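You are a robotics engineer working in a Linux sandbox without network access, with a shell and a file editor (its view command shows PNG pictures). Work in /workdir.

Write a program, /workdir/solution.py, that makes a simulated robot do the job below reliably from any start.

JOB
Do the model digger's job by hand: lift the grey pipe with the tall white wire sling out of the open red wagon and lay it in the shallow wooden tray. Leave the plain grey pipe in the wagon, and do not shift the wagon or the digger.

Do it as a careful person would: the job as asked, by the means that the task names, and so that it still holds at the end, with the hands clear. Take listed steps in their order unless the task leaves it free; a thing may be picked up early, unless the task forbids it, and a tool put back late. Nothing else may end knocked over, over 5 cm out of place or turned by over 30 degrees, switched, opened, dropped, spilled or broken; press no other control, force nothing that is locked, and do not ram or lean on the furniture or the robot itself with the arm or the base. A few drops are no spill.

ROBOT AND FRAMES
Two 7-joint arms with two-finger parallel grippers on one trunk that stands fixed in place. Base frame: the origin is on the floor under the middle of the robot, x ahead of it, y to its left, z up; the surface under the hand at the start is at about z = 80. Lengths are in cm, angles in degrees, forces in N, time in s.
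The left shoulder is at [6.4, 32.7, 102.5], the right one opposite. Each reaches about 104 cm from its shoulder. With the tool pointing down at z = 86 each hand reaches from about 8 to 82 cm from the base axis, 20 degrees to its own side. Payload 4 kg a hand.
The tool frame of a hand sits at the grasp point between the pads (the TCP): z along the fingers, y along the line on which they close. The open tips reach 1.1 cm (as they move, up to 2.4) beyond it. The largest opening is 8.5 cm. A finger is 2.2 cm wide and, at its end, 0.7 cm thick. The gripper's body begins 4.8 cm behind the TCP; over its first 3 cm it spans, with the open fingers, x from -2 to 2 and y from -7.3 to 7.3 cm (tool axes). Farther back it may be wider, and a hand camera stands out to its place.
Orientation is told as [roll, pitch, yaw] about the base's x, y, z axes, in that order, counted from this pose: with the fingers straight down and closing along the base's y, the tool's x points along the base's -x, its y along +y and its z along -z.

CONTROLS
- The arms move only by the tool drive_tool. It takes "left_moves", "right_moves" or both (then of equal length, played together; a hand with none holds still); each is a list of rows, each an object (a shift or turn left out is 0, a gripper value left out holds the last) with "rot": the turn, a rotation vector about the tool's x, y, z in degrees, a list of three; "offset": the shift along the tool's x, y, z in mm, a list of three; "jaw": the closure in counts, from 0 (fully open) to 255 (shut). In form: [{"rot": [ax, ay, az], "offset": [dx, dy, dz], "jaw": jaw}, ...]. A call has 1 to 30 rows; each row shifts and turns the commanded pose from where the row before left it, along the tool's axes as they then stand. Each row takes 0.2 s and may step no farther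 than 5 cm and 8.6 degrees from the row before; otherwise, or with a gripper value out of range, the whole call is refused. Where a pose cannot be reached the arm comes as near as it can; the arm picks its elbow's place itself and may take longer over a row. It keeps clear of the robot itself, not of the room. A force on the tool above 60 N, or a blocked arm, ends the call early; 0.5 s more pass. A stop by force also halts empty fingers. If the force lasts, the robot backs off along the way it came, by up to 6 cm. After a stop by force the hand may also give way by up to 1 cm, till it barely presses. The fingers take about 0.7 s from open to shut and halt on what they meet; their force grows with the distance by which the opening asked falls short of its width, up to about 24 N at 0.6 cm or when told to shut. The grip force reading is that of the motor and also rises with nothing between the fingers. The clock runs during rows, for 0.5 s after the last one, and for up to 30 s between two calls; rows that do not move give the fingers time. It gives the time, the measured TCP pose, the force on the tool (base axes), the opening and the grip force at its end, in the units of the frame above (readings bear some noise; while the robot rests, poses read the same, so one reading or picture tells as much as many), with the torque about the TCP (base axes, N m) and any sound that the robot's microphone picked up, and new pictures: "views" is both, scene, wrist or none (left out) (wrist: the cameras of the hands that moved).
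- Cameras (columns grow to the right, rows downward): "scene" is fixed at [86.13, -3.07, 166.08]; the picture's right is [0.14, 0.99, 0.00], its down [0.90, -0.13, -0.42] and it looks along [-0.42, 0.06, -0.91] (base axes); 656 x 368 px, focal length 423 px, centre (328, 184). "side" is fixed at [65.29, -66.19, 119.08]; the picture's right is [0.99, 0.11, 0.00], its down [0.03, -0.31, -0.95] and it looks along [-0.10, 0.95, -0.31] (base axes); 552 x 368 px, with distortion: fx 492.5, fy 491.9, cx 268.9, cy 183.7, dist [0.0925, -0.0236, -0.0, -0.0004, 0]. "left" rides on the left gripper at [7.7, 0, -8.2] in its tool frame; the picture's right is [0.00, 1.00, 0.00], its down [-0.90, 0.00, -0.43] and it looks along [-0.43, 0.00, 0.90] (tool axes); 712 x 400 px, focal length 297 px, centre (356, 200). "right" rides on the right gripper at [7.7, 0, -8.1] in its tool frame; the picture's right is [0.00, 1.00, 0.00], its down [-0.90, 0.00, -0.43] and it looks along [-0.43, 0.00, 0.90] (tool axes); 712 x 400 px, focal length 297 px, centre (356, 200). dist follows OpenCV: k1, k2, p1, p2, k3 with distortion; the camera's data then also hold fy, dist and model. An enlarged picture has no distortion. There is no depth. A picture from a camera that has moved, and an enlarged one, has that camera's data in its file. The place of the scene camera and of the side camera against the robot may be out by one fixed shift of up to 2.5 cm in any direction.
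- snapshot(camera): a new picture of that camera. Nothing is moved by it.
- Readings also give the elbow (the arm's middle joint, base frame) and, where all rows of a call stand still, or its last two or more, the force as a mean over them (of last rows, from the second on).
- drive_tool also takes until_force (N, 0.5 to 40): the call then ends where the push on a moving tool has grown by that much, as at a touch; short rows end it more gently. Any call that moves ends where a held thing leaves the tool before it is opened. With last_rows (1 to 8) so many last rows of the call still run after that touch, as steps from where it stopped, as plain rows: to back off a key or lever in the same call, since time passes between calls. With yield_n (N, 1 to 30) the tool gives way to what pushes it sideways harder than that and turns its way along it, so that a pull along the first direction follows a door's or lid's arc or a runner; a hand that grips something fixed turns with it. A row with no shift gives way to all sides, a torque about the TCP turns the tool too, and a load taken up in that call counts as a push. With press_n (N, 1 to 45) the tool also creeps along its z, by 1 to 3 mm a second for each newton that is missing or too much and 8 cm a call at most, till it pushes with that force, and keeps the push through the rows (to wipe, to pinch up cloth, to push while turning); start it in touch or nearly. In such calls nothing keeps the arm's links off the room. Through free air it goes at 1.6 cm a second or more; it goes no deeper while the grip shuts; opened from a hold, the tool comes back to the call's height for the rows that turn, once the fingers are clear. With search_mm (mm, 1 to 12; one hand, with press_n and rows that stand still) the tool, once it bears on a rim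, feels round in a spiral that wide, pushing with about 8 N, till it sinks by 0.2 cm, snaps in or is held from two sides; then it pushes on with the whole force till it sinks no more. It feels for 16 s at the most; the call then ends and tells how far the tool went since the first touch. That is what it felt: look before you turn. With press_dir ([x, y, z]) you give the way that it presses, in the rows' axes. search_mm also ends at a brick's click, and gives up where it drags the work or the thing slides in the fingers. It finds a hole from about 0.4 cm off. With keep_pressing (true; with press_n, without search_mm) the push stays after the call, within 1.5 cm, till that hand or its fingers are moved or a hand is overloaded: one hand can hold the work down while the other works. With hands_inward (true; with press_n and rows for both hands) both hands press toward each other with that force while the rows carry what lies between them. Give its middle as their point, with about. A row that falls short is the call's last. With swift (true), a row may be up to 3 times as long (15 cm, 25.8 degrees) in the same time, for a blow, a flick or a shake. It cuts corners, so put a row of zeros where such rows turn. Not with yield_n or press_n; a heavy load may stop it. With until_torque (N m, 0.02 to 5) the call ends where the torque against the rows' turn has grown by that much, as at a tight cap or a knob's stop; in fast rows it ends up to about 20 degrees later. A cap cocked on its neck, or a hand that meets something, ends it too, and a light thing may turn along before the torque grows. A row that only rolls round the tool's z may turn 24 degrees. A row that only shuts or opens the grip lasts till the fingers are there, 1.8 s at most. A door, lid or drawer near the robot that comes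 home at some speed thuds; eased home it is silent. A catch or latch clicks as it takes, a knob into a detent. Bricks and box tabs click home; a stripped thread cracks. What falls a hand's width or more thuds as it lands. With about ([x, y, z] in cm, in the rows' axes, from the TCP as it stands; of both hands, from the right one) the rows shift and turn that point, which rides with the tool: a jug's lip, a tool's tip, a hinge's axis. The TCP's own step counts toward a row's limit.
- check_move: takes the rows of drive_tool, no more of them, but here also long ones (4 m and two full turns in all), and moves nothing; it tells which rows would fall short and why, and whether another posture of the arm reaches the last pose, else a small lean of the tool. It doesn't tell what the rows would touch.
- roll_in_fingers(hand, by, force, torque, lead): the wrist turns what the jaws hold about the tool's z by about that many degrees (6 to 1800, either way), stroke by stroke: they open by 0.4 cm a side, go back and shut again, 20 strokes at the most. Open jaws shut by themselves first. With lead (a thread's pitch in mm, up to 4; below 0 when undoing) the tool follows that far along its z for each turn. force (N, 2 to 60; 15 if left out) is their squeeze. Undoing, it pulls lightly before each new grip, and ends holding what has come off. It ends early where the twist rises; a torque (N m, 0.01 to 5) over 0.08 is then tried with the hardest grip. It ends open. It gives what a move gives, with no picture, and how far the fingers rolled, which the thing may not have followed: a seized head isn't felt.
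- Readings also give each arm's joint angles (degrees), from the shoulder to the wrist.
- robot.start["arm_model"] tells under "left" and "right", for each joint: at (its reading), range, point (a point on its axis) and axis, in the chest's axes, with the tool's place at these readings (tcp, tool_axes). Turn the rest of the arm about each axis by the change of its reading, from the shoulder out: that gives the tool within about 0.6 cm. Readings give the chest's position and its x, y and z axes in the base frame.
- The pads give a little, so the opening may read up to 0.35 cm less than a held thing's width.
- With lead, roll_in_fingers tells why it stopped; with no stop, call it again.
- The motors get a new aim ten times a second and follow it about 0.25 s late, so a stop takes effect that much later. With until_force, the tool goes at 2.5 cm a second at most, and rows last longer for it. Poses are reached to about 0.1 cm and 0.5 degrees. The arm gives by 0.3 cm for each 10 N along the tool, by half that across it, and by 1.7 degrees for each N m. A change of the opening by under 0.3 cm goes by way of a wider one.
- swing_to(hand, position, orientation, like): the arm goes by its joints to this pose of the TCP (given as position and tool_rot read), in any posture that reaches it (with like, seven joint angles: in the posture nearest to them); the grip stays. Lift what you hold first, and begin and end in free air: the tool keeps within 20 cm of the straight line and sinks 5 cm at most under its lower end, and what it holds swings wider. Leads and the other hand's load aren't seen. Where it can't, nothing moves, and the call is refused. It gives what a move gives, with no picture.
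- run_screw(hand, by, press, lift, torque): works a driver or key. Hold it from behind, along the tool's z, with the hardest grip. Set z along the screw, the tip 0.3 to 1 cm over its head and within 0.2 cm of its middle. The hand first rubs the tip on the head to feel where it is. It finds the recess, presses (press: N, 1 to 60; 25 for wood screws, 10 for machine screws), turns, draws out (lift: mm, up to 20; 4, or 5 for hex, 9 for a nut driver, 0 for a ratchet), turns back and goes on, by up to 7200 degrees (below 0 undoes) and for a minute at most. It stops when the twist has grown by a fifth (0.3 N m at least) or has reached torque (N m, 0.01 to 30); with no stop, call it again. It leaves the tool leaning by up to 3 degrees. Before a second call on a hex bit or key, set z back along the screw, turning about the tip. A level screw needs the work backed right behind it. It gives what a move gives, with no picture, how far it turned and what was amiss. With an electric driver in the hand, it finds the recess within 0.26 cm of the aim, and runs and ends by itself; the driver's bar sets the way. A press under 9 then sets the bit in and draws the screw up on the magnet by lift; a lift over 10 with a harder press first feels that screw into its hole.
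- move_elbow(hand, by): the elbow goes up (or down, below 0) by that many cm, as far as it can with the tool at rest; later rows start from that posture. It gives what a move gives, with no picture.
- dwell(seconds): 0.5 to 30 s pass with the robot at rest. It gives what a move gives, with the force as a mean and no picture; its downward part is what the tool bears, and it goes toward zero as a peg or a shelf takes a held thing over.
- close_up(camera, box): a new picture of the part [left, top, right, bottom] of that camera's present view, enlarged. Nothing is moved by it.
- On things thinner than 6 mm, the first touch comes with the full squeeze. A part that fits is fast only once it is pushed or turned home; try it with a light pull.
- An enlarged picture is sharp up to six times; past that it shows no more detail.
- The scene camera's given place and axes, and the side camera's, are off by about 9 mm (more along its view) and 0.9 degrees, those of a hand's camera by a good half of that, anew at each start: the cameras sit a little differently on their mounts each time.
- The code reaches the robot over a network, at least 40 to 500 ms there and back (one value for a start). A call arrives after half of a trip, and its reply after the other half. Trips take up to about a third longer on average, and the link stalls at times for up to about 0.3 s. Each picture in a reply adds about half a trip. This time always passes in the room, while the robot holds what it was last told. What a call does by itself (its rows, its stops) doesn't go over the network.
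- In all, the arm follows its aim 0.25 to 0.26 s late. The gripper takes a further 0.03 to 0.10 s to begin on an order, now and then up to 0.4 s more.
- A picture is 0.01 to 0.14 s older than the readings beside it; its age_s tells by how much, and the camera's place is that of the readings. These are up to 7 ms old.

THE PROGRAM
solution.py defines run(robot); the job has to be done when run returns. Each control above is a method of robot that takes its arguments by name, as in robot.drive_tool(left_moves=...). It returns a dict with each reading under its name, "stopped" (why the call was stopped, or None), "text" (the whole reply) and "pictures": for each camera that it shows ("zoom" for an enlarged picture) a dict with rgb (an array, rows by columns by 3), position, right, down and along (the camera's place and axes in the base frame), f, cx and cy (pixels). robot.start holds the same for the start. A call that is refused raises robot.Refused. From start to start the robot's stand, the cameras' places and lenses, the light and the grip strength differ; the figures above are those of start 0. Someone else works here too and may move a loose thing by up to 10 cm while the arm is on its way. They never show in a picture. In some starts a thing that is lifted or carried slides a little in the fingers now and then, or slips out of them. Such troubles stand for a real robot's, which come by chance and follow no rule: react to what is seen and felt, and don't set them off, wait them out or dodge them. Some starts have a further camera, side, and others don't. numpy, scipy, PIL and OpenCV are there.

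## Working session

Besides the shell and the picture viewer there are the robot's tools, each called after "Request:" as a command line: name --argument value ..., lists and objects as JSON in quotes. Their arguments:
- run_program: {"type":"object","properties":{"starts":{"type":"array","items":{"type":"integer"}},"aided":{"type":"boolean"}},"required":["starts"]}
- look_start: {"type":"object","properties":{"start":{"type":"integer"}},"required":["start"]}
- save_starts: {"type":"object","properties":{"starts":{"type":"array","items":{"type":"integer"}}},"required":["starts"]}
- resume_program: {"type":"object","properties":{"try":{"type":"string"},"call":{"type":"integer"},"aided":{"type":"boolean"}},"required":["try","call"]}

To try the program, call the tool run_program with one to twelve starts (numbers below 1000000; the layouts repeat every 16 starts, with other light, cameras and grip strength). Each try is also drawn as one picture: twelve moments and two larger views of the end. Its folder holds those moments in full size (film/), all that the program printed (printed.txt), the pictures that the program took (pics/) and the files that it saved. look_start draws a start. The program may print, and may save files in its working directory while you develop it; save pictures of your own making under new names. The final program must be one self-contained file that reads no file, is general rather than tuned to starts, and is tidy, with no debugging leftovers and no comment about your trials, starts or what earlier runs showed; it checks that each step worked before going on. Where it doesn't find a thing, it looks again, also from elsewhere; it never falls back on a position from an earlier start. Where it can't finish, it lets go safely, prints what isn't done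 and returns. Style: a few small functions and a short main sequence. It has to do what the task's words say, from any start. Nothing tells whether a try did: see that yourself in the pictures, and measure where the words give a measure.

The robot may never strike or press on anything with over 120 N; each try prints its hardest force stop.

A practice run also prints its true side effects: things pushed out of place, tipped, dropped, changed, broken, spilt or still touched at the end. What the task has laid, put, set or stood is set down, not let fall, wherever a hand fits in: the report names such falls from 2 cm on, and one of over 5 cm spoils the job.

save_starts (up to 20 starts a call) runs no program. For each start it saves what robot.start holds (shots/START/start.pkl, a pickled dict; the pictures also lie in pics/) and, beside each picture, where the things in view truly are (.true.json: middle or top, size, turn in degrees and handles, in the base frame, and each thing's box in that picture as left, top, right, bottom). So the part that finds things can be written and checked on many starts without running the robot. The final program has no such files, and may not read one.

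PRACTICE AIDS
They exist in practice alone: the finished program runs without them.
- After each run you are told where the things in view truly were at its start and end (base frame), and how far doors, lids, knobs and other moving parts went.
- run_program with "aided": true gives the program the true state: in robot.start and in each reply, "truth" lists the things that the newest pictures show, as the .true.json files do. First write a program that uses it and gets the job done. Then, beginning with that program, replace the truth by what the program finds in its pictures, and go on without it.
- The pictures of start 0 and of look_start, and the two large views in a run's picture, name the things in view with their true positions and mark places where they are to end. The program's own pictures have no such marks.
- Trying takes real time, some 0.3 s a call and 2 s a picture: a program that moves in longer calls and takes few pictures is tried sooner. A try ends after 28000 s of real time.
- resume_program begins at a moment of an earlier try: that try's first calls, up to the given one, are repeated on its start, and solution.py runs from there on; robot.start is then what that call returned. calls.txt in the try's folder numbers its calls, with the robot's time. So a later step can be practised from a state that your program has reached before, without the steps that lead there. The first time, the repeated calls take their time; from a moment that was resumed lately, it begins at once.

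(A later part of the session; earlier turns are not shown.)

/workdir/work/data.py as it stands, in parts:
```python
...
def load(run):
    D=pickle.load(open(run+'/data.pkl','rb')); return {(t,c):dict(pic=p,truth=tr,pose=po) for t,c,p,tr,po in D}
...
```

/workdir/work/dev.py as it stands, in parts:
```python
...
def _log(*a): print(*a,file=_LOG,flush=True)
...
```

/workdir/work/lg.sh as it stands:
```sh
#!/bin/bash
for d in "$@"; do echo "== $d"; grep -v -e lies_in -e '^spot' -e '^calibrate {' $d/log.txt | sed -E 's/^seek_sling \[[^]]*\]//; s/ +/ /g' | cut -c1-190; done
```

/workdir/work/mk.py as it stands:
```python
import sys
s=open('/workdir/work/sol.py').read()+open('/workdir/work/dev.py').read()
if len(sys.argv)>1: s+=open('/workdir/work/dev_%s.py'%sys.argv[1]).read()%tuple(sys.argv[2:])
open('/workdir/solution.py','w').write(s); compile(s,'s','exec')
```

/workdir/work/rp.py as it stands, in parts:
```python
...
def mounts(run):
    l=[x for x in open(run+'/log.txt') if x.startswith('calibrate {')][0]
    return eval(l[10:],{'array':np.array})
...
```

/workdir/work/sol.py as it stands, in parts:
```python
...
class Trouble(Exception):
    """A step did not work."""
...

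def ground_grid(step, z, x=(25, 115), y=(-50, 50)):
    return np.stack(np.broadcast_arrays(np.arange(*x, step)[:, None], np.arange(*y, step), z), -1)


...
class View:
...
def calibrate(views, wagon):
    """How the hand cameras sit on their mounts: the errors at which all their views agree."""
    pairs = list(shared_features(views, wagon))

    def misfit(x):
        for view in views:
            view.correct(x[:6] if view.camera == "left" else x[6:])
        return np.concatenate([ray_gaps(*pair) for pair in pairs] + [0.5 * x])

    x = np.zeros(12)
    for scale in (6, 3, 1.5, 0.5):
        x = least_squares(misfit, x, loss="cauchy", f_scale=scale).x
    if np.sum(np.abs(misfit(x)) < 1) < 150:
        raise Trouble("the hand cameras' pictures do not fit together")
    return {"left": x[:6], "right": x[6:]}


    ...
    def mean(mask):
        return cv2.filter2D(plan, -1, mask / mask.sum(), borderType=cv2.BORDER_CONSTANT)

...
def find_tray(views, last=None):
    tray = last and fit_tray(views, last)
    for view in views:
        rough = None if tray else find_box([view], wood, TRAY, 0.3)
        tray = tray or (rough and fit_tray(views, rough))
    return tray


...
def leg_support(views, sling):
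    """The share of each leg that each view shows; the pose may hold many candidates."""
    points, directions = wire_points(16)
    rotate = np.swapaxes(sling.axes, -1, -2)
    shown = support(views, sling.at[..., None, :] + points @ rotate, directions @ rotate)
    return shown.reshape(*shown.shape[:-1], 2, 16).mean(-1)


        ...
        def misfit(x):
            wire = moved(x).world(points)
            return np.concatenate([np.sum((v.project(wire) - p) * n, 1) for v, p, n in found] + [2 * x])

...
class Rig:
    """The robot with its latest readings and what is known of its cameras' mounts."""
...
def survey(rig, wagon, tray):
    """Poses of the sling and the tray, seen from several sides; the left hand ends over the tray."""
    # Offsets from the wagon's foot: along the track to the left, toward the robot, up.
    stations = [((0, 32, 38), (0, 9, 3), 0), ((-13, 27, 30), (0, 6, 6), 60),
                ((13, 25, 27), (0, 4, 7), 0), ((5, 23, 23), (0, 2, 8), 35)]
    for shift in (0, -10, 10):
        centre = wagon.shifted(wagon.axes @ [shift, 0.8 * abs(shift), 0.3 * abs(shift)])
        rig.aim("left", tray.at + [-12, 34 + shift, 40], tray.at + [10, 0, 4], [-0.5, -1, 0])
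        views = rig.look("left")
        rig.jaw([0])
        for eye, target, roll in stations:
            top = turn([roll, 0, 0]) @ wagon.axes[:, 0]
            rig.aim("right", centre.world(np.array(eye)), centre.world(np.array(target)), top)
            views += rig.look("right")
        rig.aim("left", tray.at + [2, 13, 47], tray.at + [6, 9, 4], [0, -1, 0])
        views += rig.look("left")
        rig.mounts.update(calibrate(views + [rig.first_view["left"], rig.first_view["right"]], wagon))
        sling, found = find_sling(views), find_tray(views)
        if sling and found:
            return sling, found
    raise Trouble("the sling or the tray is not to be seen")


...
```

View /workdir/runs/019_start23/film.png

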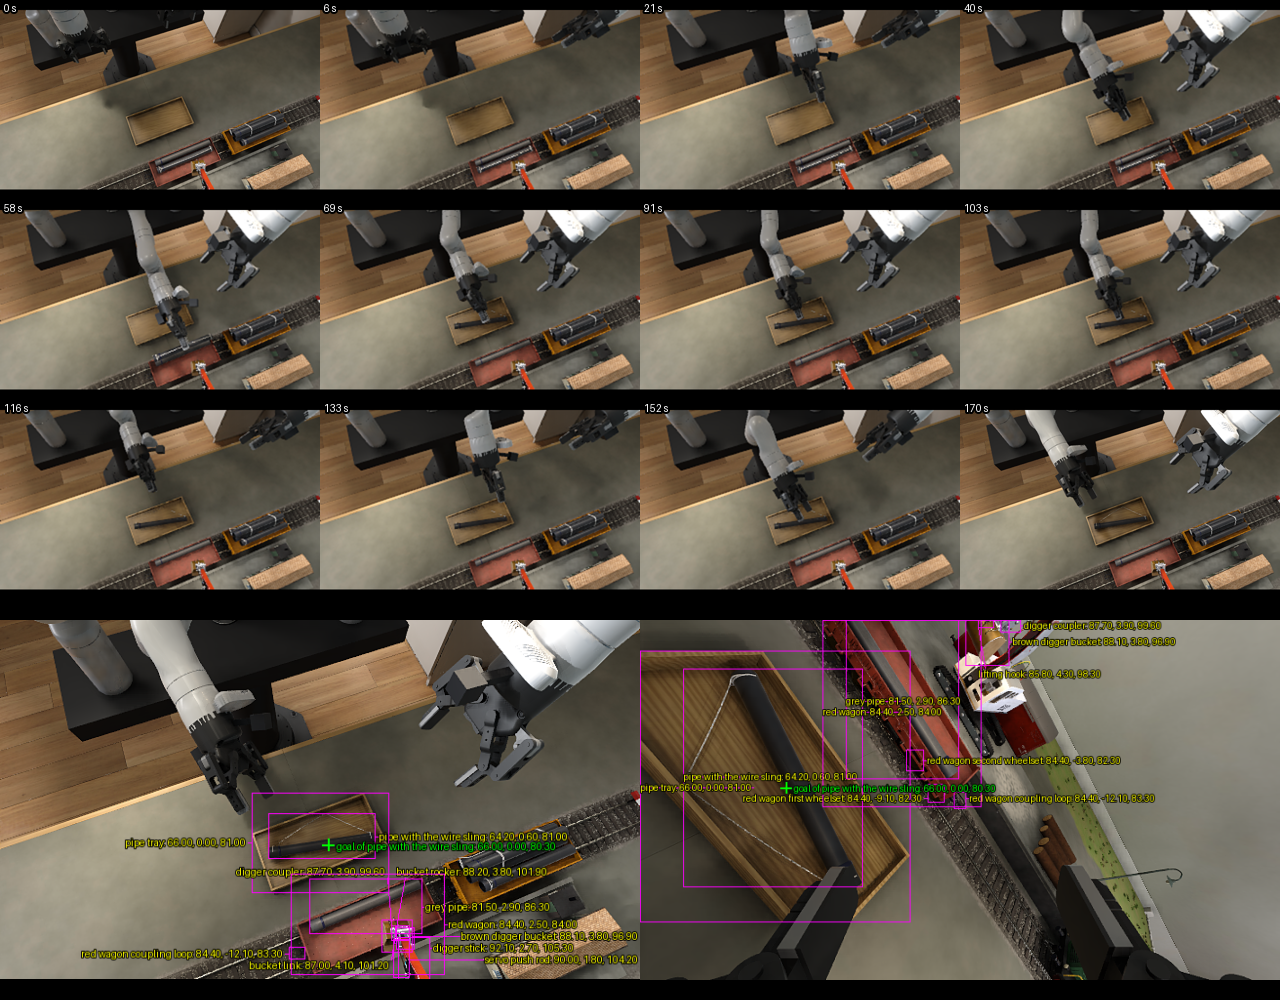

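```bash
cd /workdir && grep see_tray runs/016_start18/log.txt; python - <<'EOF'
import pickle,glob,numpy as np
L=[pickle.load(open(f,'rb')) for f in glob.glob('/workdir/shots/*/start.pkl')]
for k in ('left_position','right_position','left_tool_rot','right_tool_rot'):
    a=np.array([x[k] for x in L]); print(k,a.min(0),a.max(0))
p='/workdir/work/sol.py'
s=open(p).read()
def rep(a,b):
    global s
    assert s.count(a)==1,(s.count(a),a)
    s=s.replace(a,b)
rep('x=(25, 115), y=(-50, 50)','x=(25, 98), y=(-50, 50)')
rep('''    """How the hand cameras sit on their mounts: the errors at which all their views agree."""''',
    '''    """How the hand cameras sit on their mounts: the errors at which their views agree, or None."""''')
rep('''    if np.sum(np.abs(misfit(x)) < 1) < 150:
        raise Trouble("the hand cameras' pictures do not fit together")
    return {"left": x[:6], "right": x[6:]}
''','''    return {"left": x[:6], "right": x[6:]} if np.sum(np.abs(misfit(x)) < 1) > 100 else None
''')
rep('''        rig.mounts.update(calibrate(views + [rig.first_view["left"], rig.first_view["right"]], wagon))
        sling, found = find_sling(views), find_tray(views)
        if sling and found:
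            return sling, found
''','''        mounts = calibrate(views + [rig.first_view["left"], rig.first_view["right"]], wagon)
        sling, found = find_sling(views), find_tray(views)
        if mounts and sling and found:
            rig.mounts.update(mounts)
            return sling, found
''')
open(p,'w').write(s)
d=open('/workdir/work/dev.py').read()
d+='''
_sf=shared_features
def shared_features(v,w):
    r=list(_sf(v,w)); _log('matches',sum(len(x[2]) for x in r)); return r
_fs=find_sling
def find_sling(v):
    r=_fs(v)
    if r: sh=leg_support(v,r); _log('find_sling',np.sort(sh.min(1)),'%.2f'%sh.mean())
    return r
'''
open('/workdir/work/dev.py','w').write(d)
EOF
python work/mk.py drag '[-1,-9.5,0]' '[-0.5,-10.6,0]'; cat >> solution.py <<'EOF'
_look2=Rig.look
def _blind(self,*c):
    r=_look2(self,*c)
    for v in r:
        if v.camera=='scene': v.rgb[:]=90
    return r
Rig.look=_blind
EOF
```

```text
see_tray [60.88 -0.   80.08][ 0.  0. 90.] 
see_tray [60.88 -0.   80.08][ 0.  0. 90.] 
left_position [ 38.69  14.49 103.91] [ 49.97  28.29 114.5 ]
right_position [ 36.03 -25.11 104.9 ] [ 49.49  -9.79 114.59]
left_tool_rot [-0.1 -0.1  0. ] [0.1 0.  0.1]
right_tool_rot [ 0.  -0.1 -0.1] [0.1 0.  0. ]
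```

Request:
run_program --starts '[21]'

```text
start 21: the program ran to its end; ended at 113 s after 53 calls; force stops 0; side effects: pipe tray was pushed out of place; picture: runs/020_start21/film.png
truly, at the start (base frame, cm): pipe with the wire sling middle [78.9, 2.7, 89.2], turned -90.0 degrees; pipe tray top [61.0, 0.0, 80.3], turned -90.0 degrees; pipe tray middle [61.0, 0.0, 81.0], turned -90.0 degrees; bucket link middle [82.0, 4.1, 101.2], turned to 0.0 degrees (shut 0.0, open 80.0); digger coupler middle [82.7, 3.9, 99.6], turned to -0.0 degrees (shut 0.0, open 22.0); bucket rocker middle [83.2, 3.8, 101.9], turned to -0.0 degrees (shut 0.0, open 80.0); grey pipe middle [76.5, 2.9, 86.3], turned -90.0 degrees; brown digger bucket middle [83.1, 3.8, 96.9], turned -117.0 degrees; red wagon coupling loop middle [79.4, -12.1, 83.3], turned to -0.0 degrees (shut 0.0, open 50.0); red wagon first wheelset middle [79.4, -9.1, 82.3], turned to 0.0 degrees (shut 0.0, open 360.0); servo push rod middle [85.0, 1.8, 104.3], turned to 0.0 degrees (shut 0.0, open 80.0)
truly, at the end (base frame, cm): pipe with the wire sling middle [59.8, -8.7, 84.4], turned -89.0 degrees; pipe tray top [60.2, -9.1, 80.3], turned -90.0 degrees; pipe tray middle [60.2, -9.1, 81.0], turned -90.0 degrees; bucket link middle [82.0, 4.1, 101.2], turned to 0.0 degrees (shut 0.0, open 80.0); bucket rocker middle [83.2, 3.8, 101.9], turned to -0.0 degrees (shut 0.0, open 80.0); lifting hook middle [80.8, 4.3, 98.3], turned to -0.0 degrees (shut 0.0, open 70.0); digger coupler middle [82.7, 3.9, 99.6], turned to -0.0 degrees (shut 0.0, open 22.0); servo push rod middle [85.0, 1.8, 104.2], turned to 0.0 degrees (shut 0.0, open 80.0); digger stick middle [87.1, 2.7, 105.3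], turned to -0.0 degrees (shut 0.0, open 28.0); brown digger bucket middle [83.1, 3.8, 96.9], turned -117.0 degrees; servo horn middle [87.1, 1.4, 106.1], turned to -0.0 degrees (shut 0.0, open 80.0); grey pipe middle [76.5, 2.9, 86.3], turned -90.0 degrees; stick push rod middle [90.6, 2.1, 107.3], turned to 0.0 degrees (shut 0.0, open 80.0); red wagon coupling loop middle [79.4, -12.1, 83.3], turned to -0.0 degrees (shut 0.0, open 50.0); red wagon first wheelset middle [79.4, -9.1, 82.3], turned to 0.0 degrees (shut 0.0, open 360.0); stick servo horn middle [90.4, 1.9, 104.8], turned to -0.0 degrees (shut 0.0, open 80.0)
truly, parts that move: bucket link turns from 0 (shut) to 80 (open) degrees: 0 at the start, 0 to 0 on the way, 0 at the end; digger coupler turns from 0 (shut) to 22 (open) degrees: -0 at the start, -0 to -0 on the way, -0 at the end; bucket rocker turns from 0 (shut) to 80 (open) degrees: -0 at the start, -0 to -0 on the way, -0 at the end; red wagon coupling loop turns from 0 (shut) to 50 (open) degrees: -0 at the start, -0 to -0 on the way, -0 at the end; red wagon first wheelset turns from 0 (shut) to 360 (open) degrees: 0 at the start, 0 to 0 on the way, 0 at the end; servo push rod turns from 0 (shut) to 80 (open) degrees: 0 at the start, 0 to 0 on the way, 0 at the end; servo horn turns from 0 (shut) to 80 (open) degrees: -0 at the start, -0 to -0 on the way, -0 at the end; red wagon second wheelset turns from 0 (shut) to 360 (open) degrees: 0 at the start, 0 to 0 on the way, 0 at the end
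Done: the slung pipe lies in the tray.
```

```bash
cd /workdir; grep spot runs/020_start21/log.txt; work/lg.sh runs/020_start21
```

```text
spot [79.  2. 80.][ 0.  0. 85.] [60.  -0.5 80. ][ 0.  0. 90.] 
== runs/020_start21
matches 2579
find_sling [0.94 0.96 0.97 0.99 0.99 1. ] 0.98
survey [79.17 4.68 93.19][ 1.8 0. 89.8] [61.09 0.06 79.96][ 0. 0. 89.9] 
[ 2.1 -0.5 89.7] t=63.1 mid[79. 2.64 89.21] wire[-0.24 5.92] pk 1.92 sup[0.93 0.95 1. 1. ] e[ 32. -5. 121.]
[ 1.8 0.4 89.5] t=68.6 mid[79. 2.75 89.22] wire[-0.37 1.07] pk 2.16 sup[0.56 1. 0.72 1. ] e[ 34. -7. 120.]
[ 0. -1.3 89. ] t=76.7 mid[75.1 3.01 94.35] wire[-0.1 1.09] pk 2.10 sup[0.45 0.99 0.69 1. ] e[ 30. -6. 124.]
[ 0. -0.5 88. ] t=86.2 mid[61.37 -0.3 87.66] wire[-0.16 1.4 ] pk 1.86 sup[0.47 0.98 0.63 0.96] e[ 27. -2. 122.]
see_tray [60.29 -9. 80. ][ 0. 0. 90.2] 
[ 0. -1.3 90.4] t=96.6 mid[60.22 -9.06 87.79] wire[-0.13 1.37] pk 1.87 sup[0.41 0.98 0.56 0.67] e[ 30. -5. 122.]
see_tray [60.29 -9. 80. ][ 0. 0. 90.2] 
[ 2.6 -0.2 90.4] t=104.9 mid[59.88 -8.78 84.49] wire[-0.1 1.02] pk 2.25 sup[0.39 1. 0.69 0.93] e[ 31. -6. 122.]
[ 2.3 -0.2 90.3] t=113.1 mid[59.89 -8.74 84.47] wire[-8.14 9.92] pk -1.51 sup[0.98 1. 1. 0.97] e[ 24. -9. 132.]
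see_tray [60.29 -9. 80. ][ 0. 0. 90.2] 
```

```bash
cd /workdir && python work/mk.py
```

```text
(no output)
```

Request:
run_program --starts '[24,25,26,27,28,29,31,36]' --aided true

```text
start 24: the program ran to its end; ended at 79 s after 41 calls; force stops 0; side effects: none; picture: runs/021_start24/film.png
truly, at the start (base frame, cm): pipe with the wire sling middle [78.9, 2.7, 89.2], turned -90.0 degrees; pipe tray top [61.0, 0.0, 80.3], turned -90.0 degrees; tied bundle of pipes middle [77.7, 33.3, 87.2], turned -90.0 degrees; pipe tray middle [61.0, 0.0, 81.0], turned -90.0 degrees; yellow wagon middle [79.4, 32.8, 84.0], turned -90.0 degrees; yellow wagon second wheelset middle [79.4, 26.5, 82.3], turned to -0.0 degrees (shut 0.0, open 360.0); yellow wagon coupling loop middle [79.4, 18.1, 83.3], turned to -0.0 degrees (shut 0.0, open 50.0); yellow wagon first wheelset middle [79.4, 21.2, 82.3], turned to -0.0 degrees (shut 0.0, open 360.0); pipe with the small wire loop middle [81.3, 34.5, 87.1], turned -90.0 degrees; lifting hook middle [80.8, 4.3, 98.3], turned to -0.0 degrees (shut 0.0, open 70.0); red wagon fourth wheelset middle [79.4, 13.8, 82.3], turned to 0.0 degrees (shut 0.0, open 360.0); bucket link middle [82.0, 4.0, 101.2], turned to 0.0 degrees (shut 0.0, open 80.0); grey pipe middle [76.5, 2.9, 86.3], turned -90.0 degrees; brown digger bucket middle [83.1, 3.7, 96.9], turned -117.0 degrees; digger coupler middle [82.7, 3.9, 99.6], turned to -0.0 degrees (shut 0.0, open 22.0); yellow wagon third wheelset middle [79.4, 38.9, 82.3], turned to -0.0 degrees (shut 0.0, open 360.0)
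truly, at the end (base frame, cm): pipe with the wire sling middle [61.1, -0.5, 84.4], turned -93.0 degrees; pipe tray top [61.0, 0.0, 80.3], turned -90.0 degrees; pipe tray middle [61.0, 0.0, 81.0], turned -90.0 degrees; grey pipe middle [76.5, 2.9, 86.3], turned -90.0 degrees; bucket link middle [82.0, 4.0, 101.2], turned to 0.0 degrees (shut 0.0, open 80.0); bucket rocker middle [83.2, 3.7, 101.9], turned to -0.0 degrees (shut 0.0, open 80.0); lifting hook middle [80.8, 4.3, 98.3], turned to -0.0 degrees (shut 0.0, open 70.0); digger coupler middle [82.7, 3.9, 99.6], turned to -0.0 degrees (shut 0.0, open 22.0); servo push rod middle [85.0, 1.8, 104.2], turned to 0.0 degrees (shut 0.0, open 80.0); digger stick middle [87.1, 2.7, 105.3], turned to -0.0 degrees (shut 0.0, open 28.0); brown digger bucket middle [83.1, 3.7, 96.9], turned -117.0 degrees; servo horn middle [87.1, 1.4, 106.1], turned to -0.0 degrees (shut 0.0, open 80.0); red wagon middle [79.4, 2.5, 84.0], turned -90.0 degrees; red wagon second wheelset middle [79.4, -3.8, 82.3], turned to 0.0 degrees (shut 0.0, open 360.0); red wagon first wheelset middle [79.4, -9.1, 82.3], turned to 0.0 degrees (shut 0.0, open 360.0); red wagon third wheelset middle [79.4, 8.6, 82.3], turned to 0.0 degrees (shut 0.0, open 360.0)
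truly, parts that move: yellow wagon second wheelset turns from 0 (shut) to 360 (open) degrees: -0 at the start, -0 to -0 on the way, -0 at the end; yellow wagon coupling loop turns from 0 (shut) to 50 (open) degrees: -0 at the start, -0 to -0 on the way, -0 at the end; yellow wagon first wheelset turns from 0 (shut) to 360 (open) degrees: -0 at the start, -0 to -0 on the way, -0 at the end; lifting hook turns from 0 (shut) to 70 (open) degrees: -0 at the start, -0 to -0 on the way, -0 at the end; red wagon fourth wheelset turns from 0 (shut) to 360 (open) degrees: 0 at the start, 0 to 0 on the way, 0 at the end; bucket link turns from 0 (shut) to 80 (open) degrees: 0 at the start, 0 to 0 on the way, 0 at the end; digger coupler turns from 0 (shut) to 22 (open) degrees: -0 at the start, -0 to -0 on the way, -0 at the end; yellow wagon third wheelset turns from 0 (shut) to 360 (open) degrees: -0 at the start, -0 to -0 on the way, -0 at the end
Done: the slung pipe lies in the tray.

start 25: the program ran to its end; ended at 79 s after 41 calls; force stops 0; side effects: none; picture: runs/021_start25/film.png
truly, at the start (base frame, cm): pipe with the wire sling middle [78.9, 7.7, 89.2], turned -90.0 degrees; pipe tray top [61.0, 5.0, 80.3], turned -90.0 degrees; pipe tray middle [61.0, 5.0, 81.0], turned -90.0 degrees; grey pipe middle [76.5, 7.9, 86.3], turned -90.0 degrees; bucket link middle [82.0, 9.0, 101.2], turned to 0.0 degrees (shut 0.0, open 80.0); digger coupler middle [82.7, 8.9, 99.6], turned to -0.0 degrees (shut 0.0, open 22.0); brown digger bucket middle [83.1, 8.7, 96.9], turned -117.0 degrees; bucket rocker middle [83.2, 8.7, 101.9], turned to -0.0 degrees (shut 0.0, open 80.0); red wagon coupling loop middle [79.4, -7.2, 83.3], turned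 to -0.0 degrees (shut 0.0, open 50.0); red wagon first wheelset middle [79.4, -4.1, 82.3], turned to 0.0 degrees (shut 0.0, open 360.0); yellow wagon coupling loop middle [79.4, 23.1, 83.3], turned to -0.0 degrees (shut 0.0, open 50.0); red wagon fourth wheelset middle [79.4, 18.8, 82.3], turned to 0.0 degrees (shut 0.0, open 360.0); servo push rod middle [85.1, 6.8, 104.3], turned to 0.0 degrees (shut 0.0, open 80.0); red wagon third wheelset middle [79.4, 13.6, 82.3], turned to 0.0 degrees (shut 0.0, open 360.0); red wagon middle [79.4, 7.5, 84.0], turned -90.0 degrees; yellow wagon first wheelset middle [79.4, 26.2, 82.3], turned to -0.0 degrees (shut 0.0, open 360.0)
truly, at the end (base frame, cm): pipe with the wire sling middle [61.0, 5.0, 84.4], turned -93.0 degrees; pipe tray top [61.0, 5.0, 80.3], turned -90.0 degrees; pipe tray middle [61.0, 5.0, 81.0], turned -90.0 degrees; bucket link middle [82.0, 9.0, 101.2], turned to 0.0 degrees (shut 0.0, open 80.0); bucket rocker middle [83.2, 8.7, 101.9], turned to -0.0 degrees (shut 0.0, open 80.0); lifting hook middle [80.8, 9.3, 98.3], turned to -0.0 degrees (shut 0.0, open 70.0); grey pipe middle [76.5, 7.9, 86.3], turned -90.0 degrees; digger coupler middle [82.7, 8.9, 99.6], turned to -0.0 degrees (shut 0.0, open 22.0); servo push rod middle [85.1, 6.8, 104.2], turned to 0.0 degrees (shut 0.0, open 80.0); digger stick middle [87.1, 7.7, 105.3], turned to -0.0 degrees (shut 0.0, open 28.0); servo horn middle [87.1, 6.4, 106.1], turned to -0.0 degrees (shut 0.0, open 80.0); brown digger bucket middle [83.1, 8.7, 96.9], turned -117.0 degrees; red wagon middle [79.4, 7.5, 84.0], turned -90.0 degrees; stick push rod middle [90.6, 7.0, 107.3], turned to 0.0 degrees (shut 0.0, open 80.0); red wagon second wheelset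 middle [79.4, 1.2, 82.3], turned to 0.0 degrees (shut 0.0, open 360.0); stick servo horn middle [90.4, 6.9, 104.8], turned to -0.0 degrees (shut 0.0, open 80.0)
truly, parts that move: bucket link turns from 0 (shut) to 80 (open) degrees: 0 at the start, 0 to 0 on the way, 0 at the end; digger coupler turns from 0 (shut) to 22 (open) degrees: -0 at the start, -0 to -0 on the way, -0 at the end; bucket rocker turns from 0 (shut) to 80 (open) degrees: -0 at the start, -0 to -0 on the way, -0 at the end; red wagon coupling loop turns from 0 (shut) to 50 (open) degrees: -0 at the start, -0 to -0 on the way, -0 at the end; red wagon first wheelset turns from 0 (shut) to 360 (open) degrees: 0 at the start, 0 to 0 on the way, 0 at the end; yellow wagon coupling loop turns from 0 (shut) to 50 (open) degrees: -0 at the start, -0 to -0 on the way, -0 at the end; red wagon fourth wheelset turns from 0 (shut) to 360 (open) degrees: 0 at the start, 0 to 0 on the way, 0 at the end; servo push rod turns from 0 (shut) to 80 (open) degrees: 0 at the start, 0 to 0 on the way, 0 at the end
Done: the slung pipe lies in the tray.

start 26: the program ran to its end; ended at 85 s after 41 calls; force stops 0; side effects: none; picture: runs/021_start26/film.png
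truly, at the start (base frame, cm): pipe with the wire sling middle [83.9, 2.7, 89.2], turned -90.0 degrees; pipe tray top [66.0, 0.0, 80.3], turned -90.0 degrees; pipe tray middle [66.0, 0.0, 81.0], turned -90.0 degrees; grey pipe middle [81.5, 2.9, 86.3], turned -90.0 degrees
truly, at the end (base frame, cm): pipe with the wire sling middle [65.9, -0.1, 84.4], turned -91.0 degrees; pipe tray top [66.0, 0.0, 80.3], turned -90.0 degrees; pipe tray middle [66.0, 0.0, 81.0], turned -90.0 degrees; bucket link middle [87.0, 4.0, 101.2], turned to 0.0 degrees (shut 0.0, open 80.0); bucket rocker middle [88.2, 3.7, 101.9], turned to -0.0 degrees (shut 0.0, open 80.0); lifting hook middle [85.8, 4.3, 98.3], turned to -0.0 degrees (shut 0.0, open 70.0); grey pipe middle [81.5, 2.9, 86.3], turned -90.0 degrees; digger coupler middle [87.7, 3.9, 99.6], turned to -0.0 degrees (shut 0.0, open 22.0); servo push rod middle [90.0, 1.8, 104.2], turned to 0.0 degrees (shut 0.0, open 80.0); digger stick middle [92.1, 2.7, 105.3], turned to -0.0 degrees (shut 0.0, open 28.0); servo horn middle [92.1, 1.4, 106.1], turned to -0.0 degrees (shut 0.0, open 80.0); brown digger bucket middle [88.1, 3.7, 96.9], turned -117.0 degrees; red wagon middle [84.4, 2.5, 84.0], turned -90.0 degrees; red wagon second wheelset middle [84.4, -3.8, 82.3], turned to 0.0 degrees (shut 0.0, open 360.0); red wagon third wheelset middle [84.4, 8.6, 82.3], turned to 0.0 degrees (shut 0.0, open 360.0); red wagon first wheelset middle [84.4, -9.1, 82.3], turned to 0.0 degrees (shut 0.0, open 360.0)
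truly, parts that move: bucket link turns from 0 (shut) to 80 (open) degrees: 0 at the start, 0 to 0 on the way, 0 at the end; yellow wagon second wheelset turns from 0 (shut) to 360 (open) degrees: -0 at the start, -0 to -0 on the way, -0 at the end; bucket rocker turns from 0 (shut) to 80 (open) degrees: -0 at the start, -0 to -0 on the way, -0 at the end; digger coupler turns from 0 (shut) to 22 (open) degrees: -0 at the start, -0 to -0 on the way, -0 at the end; yellow wagon coupling loop turns from 0 (shut) to 50 (open) degrees: -0 at the start, -0 to -0 on the way, -0 at the end; yellow wagon first wheelset turns from 0 (shut) to 360 (open) degrees: -0 at the start, -0 to -0 on the way, -0 at the end; yellow wagon third wheelset turns from 0 (shut) to 360 (open) degrees: -0 at the start, -0 to -0 on the way, -0 at the end; servo push rod turns from 0 (shut) to 80 (open) degrees: 0 at the start, 0 to 0 on the way, 0 at the end
Done: the slung pipe lies in the tray.

start 27: the program ran to its end; ended at 133 s after 66 calls; force stops 0; side effects: none; picture: runs/021_start27/film.png
truly, at the start (base frame, cm): pipe with the wire sling middle [78.9, 2.7, 89.2], turned -90.0 degrees; pipe tray top [61.0, 0.0, 80.3], turned -90.0 degrees; pipe tray middle [61.0, 0.0, 81.0], turned -90.0 degrees; lifting hook middle [80.8, 4.3, 98.3], turned to -0.0 degrees (shut 0.0, open 70.0); bucket link middle [82.0, 4.1, 101.2], turned to 0.0 degrees (shut 0.0, open 80.0); tied bundle of pipes middle [77.7, 33.4, 87.2], turned -90.0 degrees; red wagon coupling loop middle [79.4, -12.1, 83.3], turned to -0.0 degrees (shut 0.0, open 50.0); grey pipe middle [76.5, 2.9, 86.3], turned -90.0 degrees
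truly, at the end (base frame, cm): pipe with the wire sling middle [60.9, 0.2, 84.4], turned -91.0 degrees; pipe tray top [61.0, 0.0, 80.3], turned -90.0 degrees; pipe tray middle [61.0, 0.0, 81.0], turned -90.0 degrees; bucket link middle [82.0, 4.1, 101.2], turned to 0.0 degrees (shut 0.0, open 80.0); bucket rocker middle [83.2, 3.8, 101.9], turned to -0.0 degrees (shut 0.0, open 80.0); lifting hook middle [80.8, 4.3, 98.3], turned to -0.0 degrees (shut 0.0, open 70.0); grey pipe middle [76.5, 2.9, 86.3], turned -90.0 degrees; digger coupler middle [82.7, 3.9, 99.6], turned to -0.0 degrees (shut 0.0, open 22.0); servo push rod middle [85.0, 1.8, 104.2], turned to 0.0 degrees (shut 0.0, open 80.0); digger stick middle [87.1, 2.7, 105.3], turned to -0.0 degrees (shut 0.0, open 28.0); servo horn middle [87.1, 1.4, 106.1], turned to -0.0 degrees (shut 0.0, open 80.0); brown digger bucket middle [83.1, 3.8, 96.9], turned -117.0 degrees; red wagon middle [79.4, 2.5, 84.0], turned -90.0 degrees; stick push rod middle [90.6, 2.1, 107.3], turned to 0.0 degrees (shut 0.0, open 80.0); red wagon second wheelset middle [79.4, -3.8, 82.3], turned to 0.0 degrees (shut 0.0, open 360.0); stick servo horn middle [90.4, 1.9, 104.8], turned to -0.0 degrees (shut 0.0, open 80.0)
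truly, parts that move: lifting hook turns from 0 (shut) to 70 (open) degrees: -0 at the start, -0 to -0 on the way, -0 at the end; bucket link turns from 0 (shut) to 80 (open) degrees: 0 at the start, 0 to 0 on the way, 0 at the end; red wagon coupling loop turns from 0 (shut) to 50 (open) degrees: -0 at the start, -0 to -0 on the way, -0 at the end; yellow wagon second wheelset turns from 0 (shut) to 360 (open) degrees: -0 at the start, -0 to -0 on the way, -0 at the end; bucket rocker turns from 0 (shut) to 80 (open) degrees: -0 at the start, -0 to -0 on the way, -0 at the end; digger coupler turns from 0 (shut) to 22 (open) degrees: -0 at the start, -0 to -0 on the way, -0 at the end; yellow wagon coupling loop turns from 0 (shut) to 50 (open) degrees: -0 at the start, -0 to -0 on the way, -0 at the end; yellow wagon first wheelset turns from 0 (shut) to 360 (open) degrees: -0 at the start, -0 to -0 on the way, -0 at the end
Looking again: the wire is not between the fingers.
Done: the slung pipe lies in the tray.

start 28: the program ran to its end; ended at 91 s after 41 calls; force stops 0; side effects: none; picture: runs/021_start28/film.png
truly, at the start (base frame, cm): pipe with the wire sling middle [83.9, 2.7, 89.2], turned -90.0 degrees; pipe tray top [66.0, 0.0, 80.3], turned -90.0 degrees; pipe tray middle [66.0, 0.0, 81.0], turned -90.0 degrees
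truly, at the end (base frame, cm): pipe with the wire sling middle [65.9, 0.3, 84.4], turned -91.0 degrees; pipe tray top [66.0, 0.0, 80.3], turned -90.0 degrees; pipe tray middle [66.0, 0.0, 81.0], turned -90.0 degrees; bucket link middle [87.0, 4.0, 101.2], turned to 0.0 degrees (shut 0.0, open 80.0); bucket rocker middle [88.2, 3.7, 101.9], turned to -0.0 degrees (shut 0.0, open 80.0); lifting hook middle [85.8, 4.3, 98.3], turned to -0.0 degrees (shut 0.0, open 70.0); grey pipe middle [81.5, 2.9, 86.3], turned -90.0 degrees; digger coupler middle [87.7, 3.9, 99.6], turned to -0.0 degrees (shut 0.0, open 22.0); servo push rod middle [90.0, 1.8, 104.2], turned to 0.0 degrees (shut 0.0, open 80.0); digger stick middle [92.1, 2.7, 105.3], turned to -0.0 degrees (shut 0.0, open 28.0); servo horn middle [92.1, 1.4, 106.1], turned to -0.0 degrees (shut 0.0, open 80.0); brown digger bucket middle [88.1, 3.7, 96.9], turned -117.0 degrees; red wagon middle [84.4, 2.5, 84.0], turned -90.0 degrees; stick push rod middle [95.6, 2.0, 107.3], turned to 0.0 degrees (shut 0.0, open 80.0); red wagon second wheelset middle [84.4, -3.8, 82.3], turned to 0.0 degrees (shut 0.0, open 360.0); red wagon third wheelset middle [84.4, 8.6, 82.3], turned to 0.0 degrees (shut 0.0, open 360.0)
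truly, parts that move: yellow wagon second wheelset turns from 0 (shut) to 360 (open) degrees: -0 at the start, -0 to -0 on the way, -0 at the end; yellow wagon third wheelset turns from 0 (shut) to 360 (open) degrees: -0 at the start, -0 to -0 on the way, -0 at the end; yellow wagon first wheelset turns from 0 (shut) to 360 (open) degrees: -0 at the start, -0 to -0 on the way, -0 at the end; bucket link turns from 0 (shut) to 80 (open) degrees: 0 at the start, 0 to 0 on the way, 0 at the end; yellow wagon coupling loop turns from 0 (shut) to 50 (open) degrees: -0 at the start, -0 to -0 on the way, -0 at the end; yellow wagon fourth wheelset turns from 0 (shut) to 360 (open) degrees: -0 at the start, -0 to -0 on the way, -0 at the end; bucket rocker turns from 0 (shut) to 80 (open) degrees: -0 at the start, -0 to -0 on the way, -0 at the end; digger coupler turns from 0 (shut) to 22 (open) degrees: -0 at the start, -0 to -0 on the way, -0 at the end
Done: the slung pipe lies in the tray.

start 29: the program ran to its end; ended at 80 s after 41 calls; force stops 0; side effects: none; picture: runs/021_start29/film.png
truly, at the start (base frame, cm): pipe with the wire sling middle [78.9, 2.7, 89.2], turned -90.0 degrees; pipe tray top [61.0, 0.0, 80.3], turned -90.0 degrees; pipe tray middle [61.0, 0.0, 81.0], turned -90.0 degrees
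truly, at the end (base frame, cm): pipe with the wire sling middle [61.1, -0.5, 84.4], turned -94.0 degrees; pipe tray top [61.0, 0.0, 80.3], turned -90.0 degrees; pipe tray middle [61.0, 0.0, 81.0], turned -90.0 degrees; grey pipe middle [76.5, 2.9, 86.3], turned -90.0 degrees; bucket link middle [82.0, 4.0, 101.2], turned to 0.0 degrees (shut 0.0, open 80.0); bucket rocker middle [83.2, 3.7, 101.9], turned to -0.0 degrees (shut 0.0, open 80.0); lifting hook middle [80.8, 4.3, 98.3], turned to -0.0 degrees (shut 0.0, open 70.0); digger coupler middle [82.7, 3.9, 99.6], turned to -0.0 degrees (shut 0.0, open 22.0); servo push rod middle [85.0, 1.8, 104.2], turned to 0.0 degrees (shut 0.0, open 80.0); brown digger bucket middle [83.1, 3.7, 96.9], turned -117.0 degrees; red wagon middle [79.4, 2.5, 84.0], turned -90.0 degrees; digger stick middle [87.1, 2.7, 105.3], turned to -0.0 degrees (shut 0.0, open 28.0); servo horn middle [87.1, 1.4, 106.1], turned to -0.0 degrees (shut 0.0, open 80.0); red wagon second wheelset middle [79.4, -3.8, 82.3], turned to 0.0 degrees (shut 0.0, open 360.0); red wagon first wheelset middle [79.4, -9.1, 82.3], turned to 0.0 degrees (shut 0.0, open 360.0); red wagon third wheelset middle [79.4, 8.6, 82.3], turned to 0.0 degrees (shut 0.0, open 360.0)
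truly, parts that move: yellow wagon second wheelset turns from 0 (shut) to 360 (open) degrees: -0 at the start, -0 to -0 on the way, -0 at the end; bucket link turns from 0 (shut) to 80 (open) degrees: 0 at the start, 0 to 0 on the way, 0 at the end; yellow wagon first wheelset turns from 0 (shut) to 360 (open) degrees: -0 at the start, -0 to -0 on the way, -0 at the end; yellow wagon coupling loop turns from 0 (shut) to 50 (open) degrees: -0 at the start, -0 to -0 on the way, -0 at the end; yellow wagon third wheelset turns from 0 (shut) to 360 (open) degrees: -0 at the start, -0 to -0 on the way, -0 at the end; bucket rocker turns from 0 (shut) to 80 (open) degrees: -0 at the start, -0 to -0 on the way, -0 at the end; digger coupler turns from 0 (shut) to 22 (open) degrees: -0 at the start, -0 to -0 on the way, -0 at the end; yellow wagon fourth wheelset turns from 0 (shut) to 360 (open) degrees: -0 at the start, -0 to -0 on the way, -0 at the end
Done: the slung pipe lies in the tray.

start 31: the program ran to its end; ended at 76 s after 41 calls; force stops 0; side effects: none; picture: runs/021_start31/film.png
truly, at the start (base frame, cm): pipe with the wire sling middle [78.9, 2.7, 89.2], turned -90.0 degrees; pipe tray top [61.0, 0.0, 80.3], turned -90.0 degrees; pipe tray middle [61.0, 0.0, 81.0], turned -90.0 degrees; bucket link middle [82.0, 4.1, 101.2], turned to 0.0 degrees (shut 0.0, open 80.0)
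truly, at the end (base frame, cm): pipe with the wire sling middle [61.0, 0.0, 84.4], turned -93.0 degrees; pipe tray top [61.0, 0.0, 80.3], turned -90.0 degrees; pipe tray middle [61.0, 0.0, 81.0], turned -90.0 degrees; bucket link middle [82.0, 4.1, 101.2], turned to 0.0 degrees (shut 0.0, open 80.0); grey pipe middle [76.5, 2.9, 86.3], turned -90.0 degrees; bucket rocker middle [83.2, 3.8, 101.9], turned to -0.0 degrees (shut 0.0, open 80.0); lifting hook middle [80.8, 4.3, 98.3], turned to -0.0 degrees (shut 0.0, open 70.0); digger coupler middle [82.7, 3.9, 99.6], turned to -0.0 degrees (shut 0.0, open 22.0); servo push rod middle [85.0, 1.8, 104.2], turned to 0.0 degrees (shut 0.0, open 80.0); digger stick middle [87.1, 2.7, 105.3], turned to -0.0 degrees (shut 0.0, open 28.0); servo horn middle [87.1, 1.4, 106.1], turned to -0.0 degrees (shut 0.0, open 80.0); brown digger bucket middle [83.1, 3.8, 96.9], turned -117.0 degrees; red wagon middle [79.4, 2.5, 84.0], turned -90.0 degrees; red wagon second wheelset middle [79.4, -3.8, 82.3], turned to 0.0 degrees (shut 0.0, open 360.0); stick push rod middle [90.6, 2.1, 107.3], turned to 0.0 degrees (shut 0.0, open 80.0); red wagon third wheelset middle [79.4, 8.6, 82.3], turned to 0.0 degrees (shut 0.0, open 360.0)
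truly, parts that move: bucket link turns from 0 (shut) to 80 (open) degrees: 0 at the start, 0 to 0 on the way, 0 at the end; yellow wagon second wheelset turns from 0 (shut) to 360 (open) degrees: -0 at the start, -0 to -0 on the way, -0 at the end; yellow wagon first wheelset turns from 0 (shut) to 360 (open) degrees: -0 at the start, -0 to -0 on the way, -0 at the end; yellow wagon coupling loop turns from 0 (shut) to 50 (open) degrees: -0 at the start, -0 to -0 on the way, -0 at the end; bucket rocker turns from 0 (shut) to 80 (open) degrees: -0 at the start, -0 to -0 on the way, -0 at the end; yellow wagon third wheelset turns from 0 (shut) to 360 (open) degrees: -0 at the start, -0 to -0 on the way, -0 at the end; digger coupler turns from 0 (shut) to 22 (open) degrees: -0 at the start, -0 to -0 on the way, -0 at the end; yellow wagon fourth wheelset turns from 0 (shut) to 360 (open) degrees: -0 at the start, -0 to -0 on the way, -0 at the end
Done: the slung pipe lies in the tray.

start 36: the program ran to its end; ended at 96 s after 41 calls; force stops 0; side effects: none; picture: runs/021_start36/film.png
truly, at the start (base frame, cm): pipe with the wire sling middle [83.9, 2.7, 89.2], turned -90.0 degrees; pipe tray top [66.0, 0.0, 80.3], turned -90.0 degrees; pipe tray middle [66.0, 0.0, 81.0], turned -90.0 degrees
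truly, at the end (base frame, cm): pipe with the wire sling middle [66.0, -0.3, 84.4], turned -91.0 degrees; pipe tray top [66.0, 0.0, 80.3], turned -90.0 degrees; pipe tray middle [66.0, 0.0, 81.0], turned -90.0 degrees; grey pipe middle [81.5, 2.9, 86.3], turned -90.0 degrees; bucket link middle [87.0, 4.0, 101.2], turned to 0.0 degrees (shut 0.0, open 80.0); bucket rocker middle [88.2, 3.7, 101.9], turned to -0.0 degrees (shut 0.0, open 80.0); lifting hook middle [85.8, 4.3, 98.3], turned to -0.0 degrees (shut 0.0, open 70.0); digger coupler middle [87.7, 3.9, 99.6], turned to -0.0 degrees (shut 0.0, open 22.0); servo push rod middle [90.0, 1.8, 104.2], turned to 0.0 degrees (shut 0.0, open 80.0); brown digger bucket middle [88.1, 3.7, 96.9], turned -117.0 degrees; red wagon middle [84.4, 2.5, 84.0], turned -90.0 degrees; digger stick middle [92.1, 2.7, 105.3], turned to -0.0 degrees (shut 0.0, open 28.0); servo horn middle [92.1, 1.4, 106.1], turned to -0.0 degrees (shut 0.0, open 80.0); red wagon second wheelset middle [84.4, -3.8, 82.3], turned to 0.0 degrees (shut 0.0, open 360.0); red wagon first wheelset middle [84.4, -9.1, 82.3], turned to 0.0 degrees (shut 0.0, open 360.0); red wagon third wheelset middle [84.4, 8.6, 82.3], turned to 0.0 degrees (shut 0.0, open 360.0)
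truly, parts that move: yellow wagon second wheelset turns from 0 (shut) to 360 (open) degrees: -0 at the start, -0 to -0 on the way, -0 at the end; bucket link turns from 0 (shut) to 80 (open) degrees: 0 at the start, 0 to 0 on the way, 0 at the end; yellow wagon first wheelset turns from 0 (shut) to 360 (open) degrees: -0 at the start, -0 to -0 on the way, -0 at the end; yellow wagon coupling loop turns from 0 (shut) to 50 (open) degrees: -0 at the start, -0 to -0 on the way, -0 at the end; bucket rocker turns from 0 (shut) to 80 (open) degrees: -0 at the start, -0 to -0 on the way, -0 at the end; yellow wagon third wheelset turns from 0 (shut) to 360 (open) degrees: -0 at the start, -0 to -0 on the way, -0 at the end; digger coupler turns from 0 (shut) to 22 (open) degrees: -0 at the start, -0 to -0 on the way, -0 at the end; yellow wagon fourth wheelset turns from 0 (shut) to 360 (open) degrees: -0 at the start, -0 to -0 on the way, -0 at the end
Done: the slung pipe lies in the tray.
```

```bash
cd /workdir; work/lg.sh runs/021_start27; grep calibrate runs/021_start27/log.txt; grep -h -e find_sling -e matches -e SHORT -e look_round runs/021_start*/log.txt | paste - - ; for s in 24 29; do work/lg.sh runs/021_start$s | tail -n +4; done
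```

```text
== runs/021_start27
matches 2092
find_sling [0.65 0.79 0.8 0.82 0.91 0.97] 0.86
survey [79.14 4.66 93.3 ][ 1.6 -0.1 90.2] [61.1 0. 80.08][ 0. 0. 90.2] 
[ 1.4 -0.6 90.2] t=39.4 mid[79.01 2.68 89.31] wire[-0.23 6.11] pk 2.00 sup[0.86 0.95 1. 0.99] [([78.9, 2.7, 89.2], 90.0, 0)] e[ 40. -15. 119.]
[-14. 0.3 103.1] t=45.1 mid[80.62 3.05 89.3 ] wire[-0.46 1.91] pk 2.03 sup[0.86 0.94 0.58 0.95] [([78.9, 2.7, 89.2], 90.0, 0)] e[ 41. -15. 118.]
matches 2006
find_sling [0.71 0.73 0.77 0.85 0.85 1. ] 0.85
survey [79.08 4.64 93.29][ 1.3 0. 90. ] [61.03 -0.05 80.06][ 0. 0. 90.1] 
[ 1.7 0. 90. ] t=92.9 mid[78.96 2.7 89.26] wire[-0.14 6.12] pk 2.03 sup[0.77 0.94 1. 1. ] [([78.9, 2.7, 89.2], 90.0, 0)] e[ 33. -7. 121.]
[ 1.7 -0. 89.9] t=98.6 mid[79. 2.67 89.19] wire[-0.37 1.14] pk 1.86 sup[0.73 0.97 0.71 0.99] [([78.9, 2.7, 89.2], 90.0, 0)] e[ 35. -7. 120.]
[ 0. -1.7 89.4] t=106.6 mid[75.12 2.84 94.12] wire[-0.17 1.07] pk 1.92 sup[0.78 0.92 0.65 1. ] [([74.9, 2.9, 94.1], 90.0, 3)] e[ 32. -8. 124.]
[ 0. -1.3 88.8] t=116.0 mid[61.26 -0.36 87.8 ] wire[-0.16 1.27] pk 1.70 sup[0.63 0.87 0.64 1. ] [([61.0, -0.1, 87.9], 90.0, 2)] e[ 29. -4. 123.]
see_tray [61.03 -0.05 80.06][ 0. 0. 90.1] 
[ 3.4 -0. 88.6] t=124.6 mid[60.89 0.08 84.47] wire[-0.25 1.4 ] pk 2.01 sup[0.61 0.94 0.72 0.94] [([60.9, 0.2, 84.4], 89.0, 0)] e[ 30. -4. 122.]
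[ 2.7 0.3 88.5] t=133.0 mid[60.91 0.16 84.51] wire[-8.12 10.22] pk -1.69 sup[0.79 0.9 1. 0.95] [([60.9, 0.2, 84.4], 89.0, 0)] e[ 23. -7. 131.]
see_tray [61.03 -0.05 80.06][ 0. 0. 90.1] 
calibrate {'left': array([-0.35,  0.82, -1.48,  0.18, -0.16, -0.22]), 'right': array([ 0.38, -0.12, -0.92, -0.03,  0.51,  0.44])} 
calibrate {'left': array([-0.21,  0.89, -1.43,  0.23, -0.27, -0.16]), 'right': array([ 0.31, -0.01, -0.97,  0.12,  0.58,  0.45])} 
matches 2114	find_sling [0.81 0.86 0.91 0.92 0.93 1.  ] 0.93
matches 2384	find_sling [0.88 0.94 0.94 0.94 0.95 1.  ] 0.96
matches 2072	find_sling [0.88 0.94 0.94 0.96 0.99 1.  ] 0.97
matches 2092	find_sling [0.65 0.79 0.8  0.82 0.91 0.97] 0.86
matches 2006	find_sling [0.71 0.73 0.77 0.85 0.85 1.  ] 0.85
matches 2425	find_sling [0.92 0.97 0.98 0.98 0.99 1.  ] 0.98
matches 2393	find_sling [0.8  0.85 0.91 0.96 0.99 0.99] 0.95
matches 2358	find_sling [0.71 0.73 0.83 0.86 0.89 1.  ] 0.85
matches 2167	find_sling [0.86 0.93 0.96 0.96 0.96 1.  ] 0.96
survey [78.99 4.62 93.2 ][ 1.6 0. 89.7] [60.87 0.01 80.04][ 0. 0. 90.] 
[ 1.2 0. 90.1] t=38.0 mid[78.81 2.79 89.25] wire[-0.33 5.83] pk 2.19 sup[0.82 0.81 1. 1. ] [([78.9, 2.7, 89.2], 90.0, 0)] e[ 35. -9. 121.]
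[ 1.4 -0.4 90.2] t=43.5 mid[78.81 2.75 89.29] wire[-0.36 0.98] pk 1.93 sup[0.74 0.92 0.71 0.99] [([78.9, 2.7, 89.2], 90.0, 0)] e[ 37. -10. 120.]
[-0. -2.2 88. ] t=51.2 mid[74.79 2.75 94.27] wire[-0.13 1.06] pk 1.89 sup[0.87 0.9 0.66 1. ] [([74.9, 2.8, 94.2], 89.0, 4)] e[ 34. -11. 124.]
[ 0. -3.3 91.7] t=60.8 mid[60.7 0.02 88.26] wire[-0.02 0.88] pk 2.02 sup[0.87 0.66 0.72 1. ] [([60.9, -0.1, 88.1], 92.0, 3)] e[ 32. -7. 122.]
see_tray [60.87 0.01 80.04][ 0. 0. 90.] 
[ 2.7 0.1 86.2] t=70.1 mid[60.98 -0.38 84.5 ] wire[0.32 1.13] pk 2.11 sup[0.81 0.94 0.7 0.83] [([61.1, -0.5, 84.4], 87.0, 0)] e[ 33. -7. 122.]
[ 1.7 0.7 86.2] t=78.4 mid[60.99 -0.44 84.56] wire[-7.8 10.21] pk -1.89 sup[0.76 0.95 1. 0.84] [([61.1, -0.5, 84.4], 87.0, 0)] e[ 27. -10. 131.]
see_tray [60.87 0.01 80.04][ 0. 0. 90.] 
survey [78.96 4.68 93.25][ 1.7 -0.1 90. ] [60.94 0.06 80. ][ 0. 0. 90.1] 
[ 1.6 -0.5 90.2] t=39.5 mid[78.83 2.72 89.2 ] wire[-0.41 6.12] pk 2.05 sup[0.83 0.82 1. 0.97] [([78.9, 2.7, 89.2], 90.0, 0)] e[ 39. -13. 120.]
[ 1.6 -0.3 90.1] t=45.1 mid[78.81 2.74 89.23] wire[-0.37 1.04] pk 2.10 sup[0.79 0.96 0.65 0.93] [([78.9, 2.7, 89.2], 90.0, 0)] e[ 40. -13. 119.]
[ 0. -3.2 88.7] t=52.7 mid[74.9 2.93 94.19] wire[-0.14 1.07] pk 1.98 sup[0.71 0.78 0.7 1. ] [([75.0, 3.0, 94.2], 88.0, 3)] e[ 37. -14. 123.]
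[ 0. -4. 89.1] t=61.9 mid[61.01 -0.09 88.26] wire[-0.07 1.09] pk 1.95 sup[0.81 0.74 0.7 0.83] [([61.3, -0.1, 88.2], 87.0, 6)] e[ 36. -10. 121.]
see_tray [60.94 0.06 80. ][ 0. 0. 90.1] 
[ 3.5 -0.2 85.2] t=71.0 mid[60.95 -0.44 84.48] wire[0.19 1.36] pk 1.98 sup[0.49 0.81 0.75 1. ] [([61.1, -0.5, 84.4], 86.0, 0)] e[ 37. -10. 120.]
[ 2.9 0.6 85.1] t=79.2 mid[60.96 -0.43 84.52] wire[-7.77 10.63] pk -1.98 sup[0.62 0.68 1. 1. ] [([61.1, -0.5, 84.4], 86.0, 0)] e[ 29. -11. 130.]
see_tray [60.94 0.06 80. ][ 0. 0. 90.1] 
```

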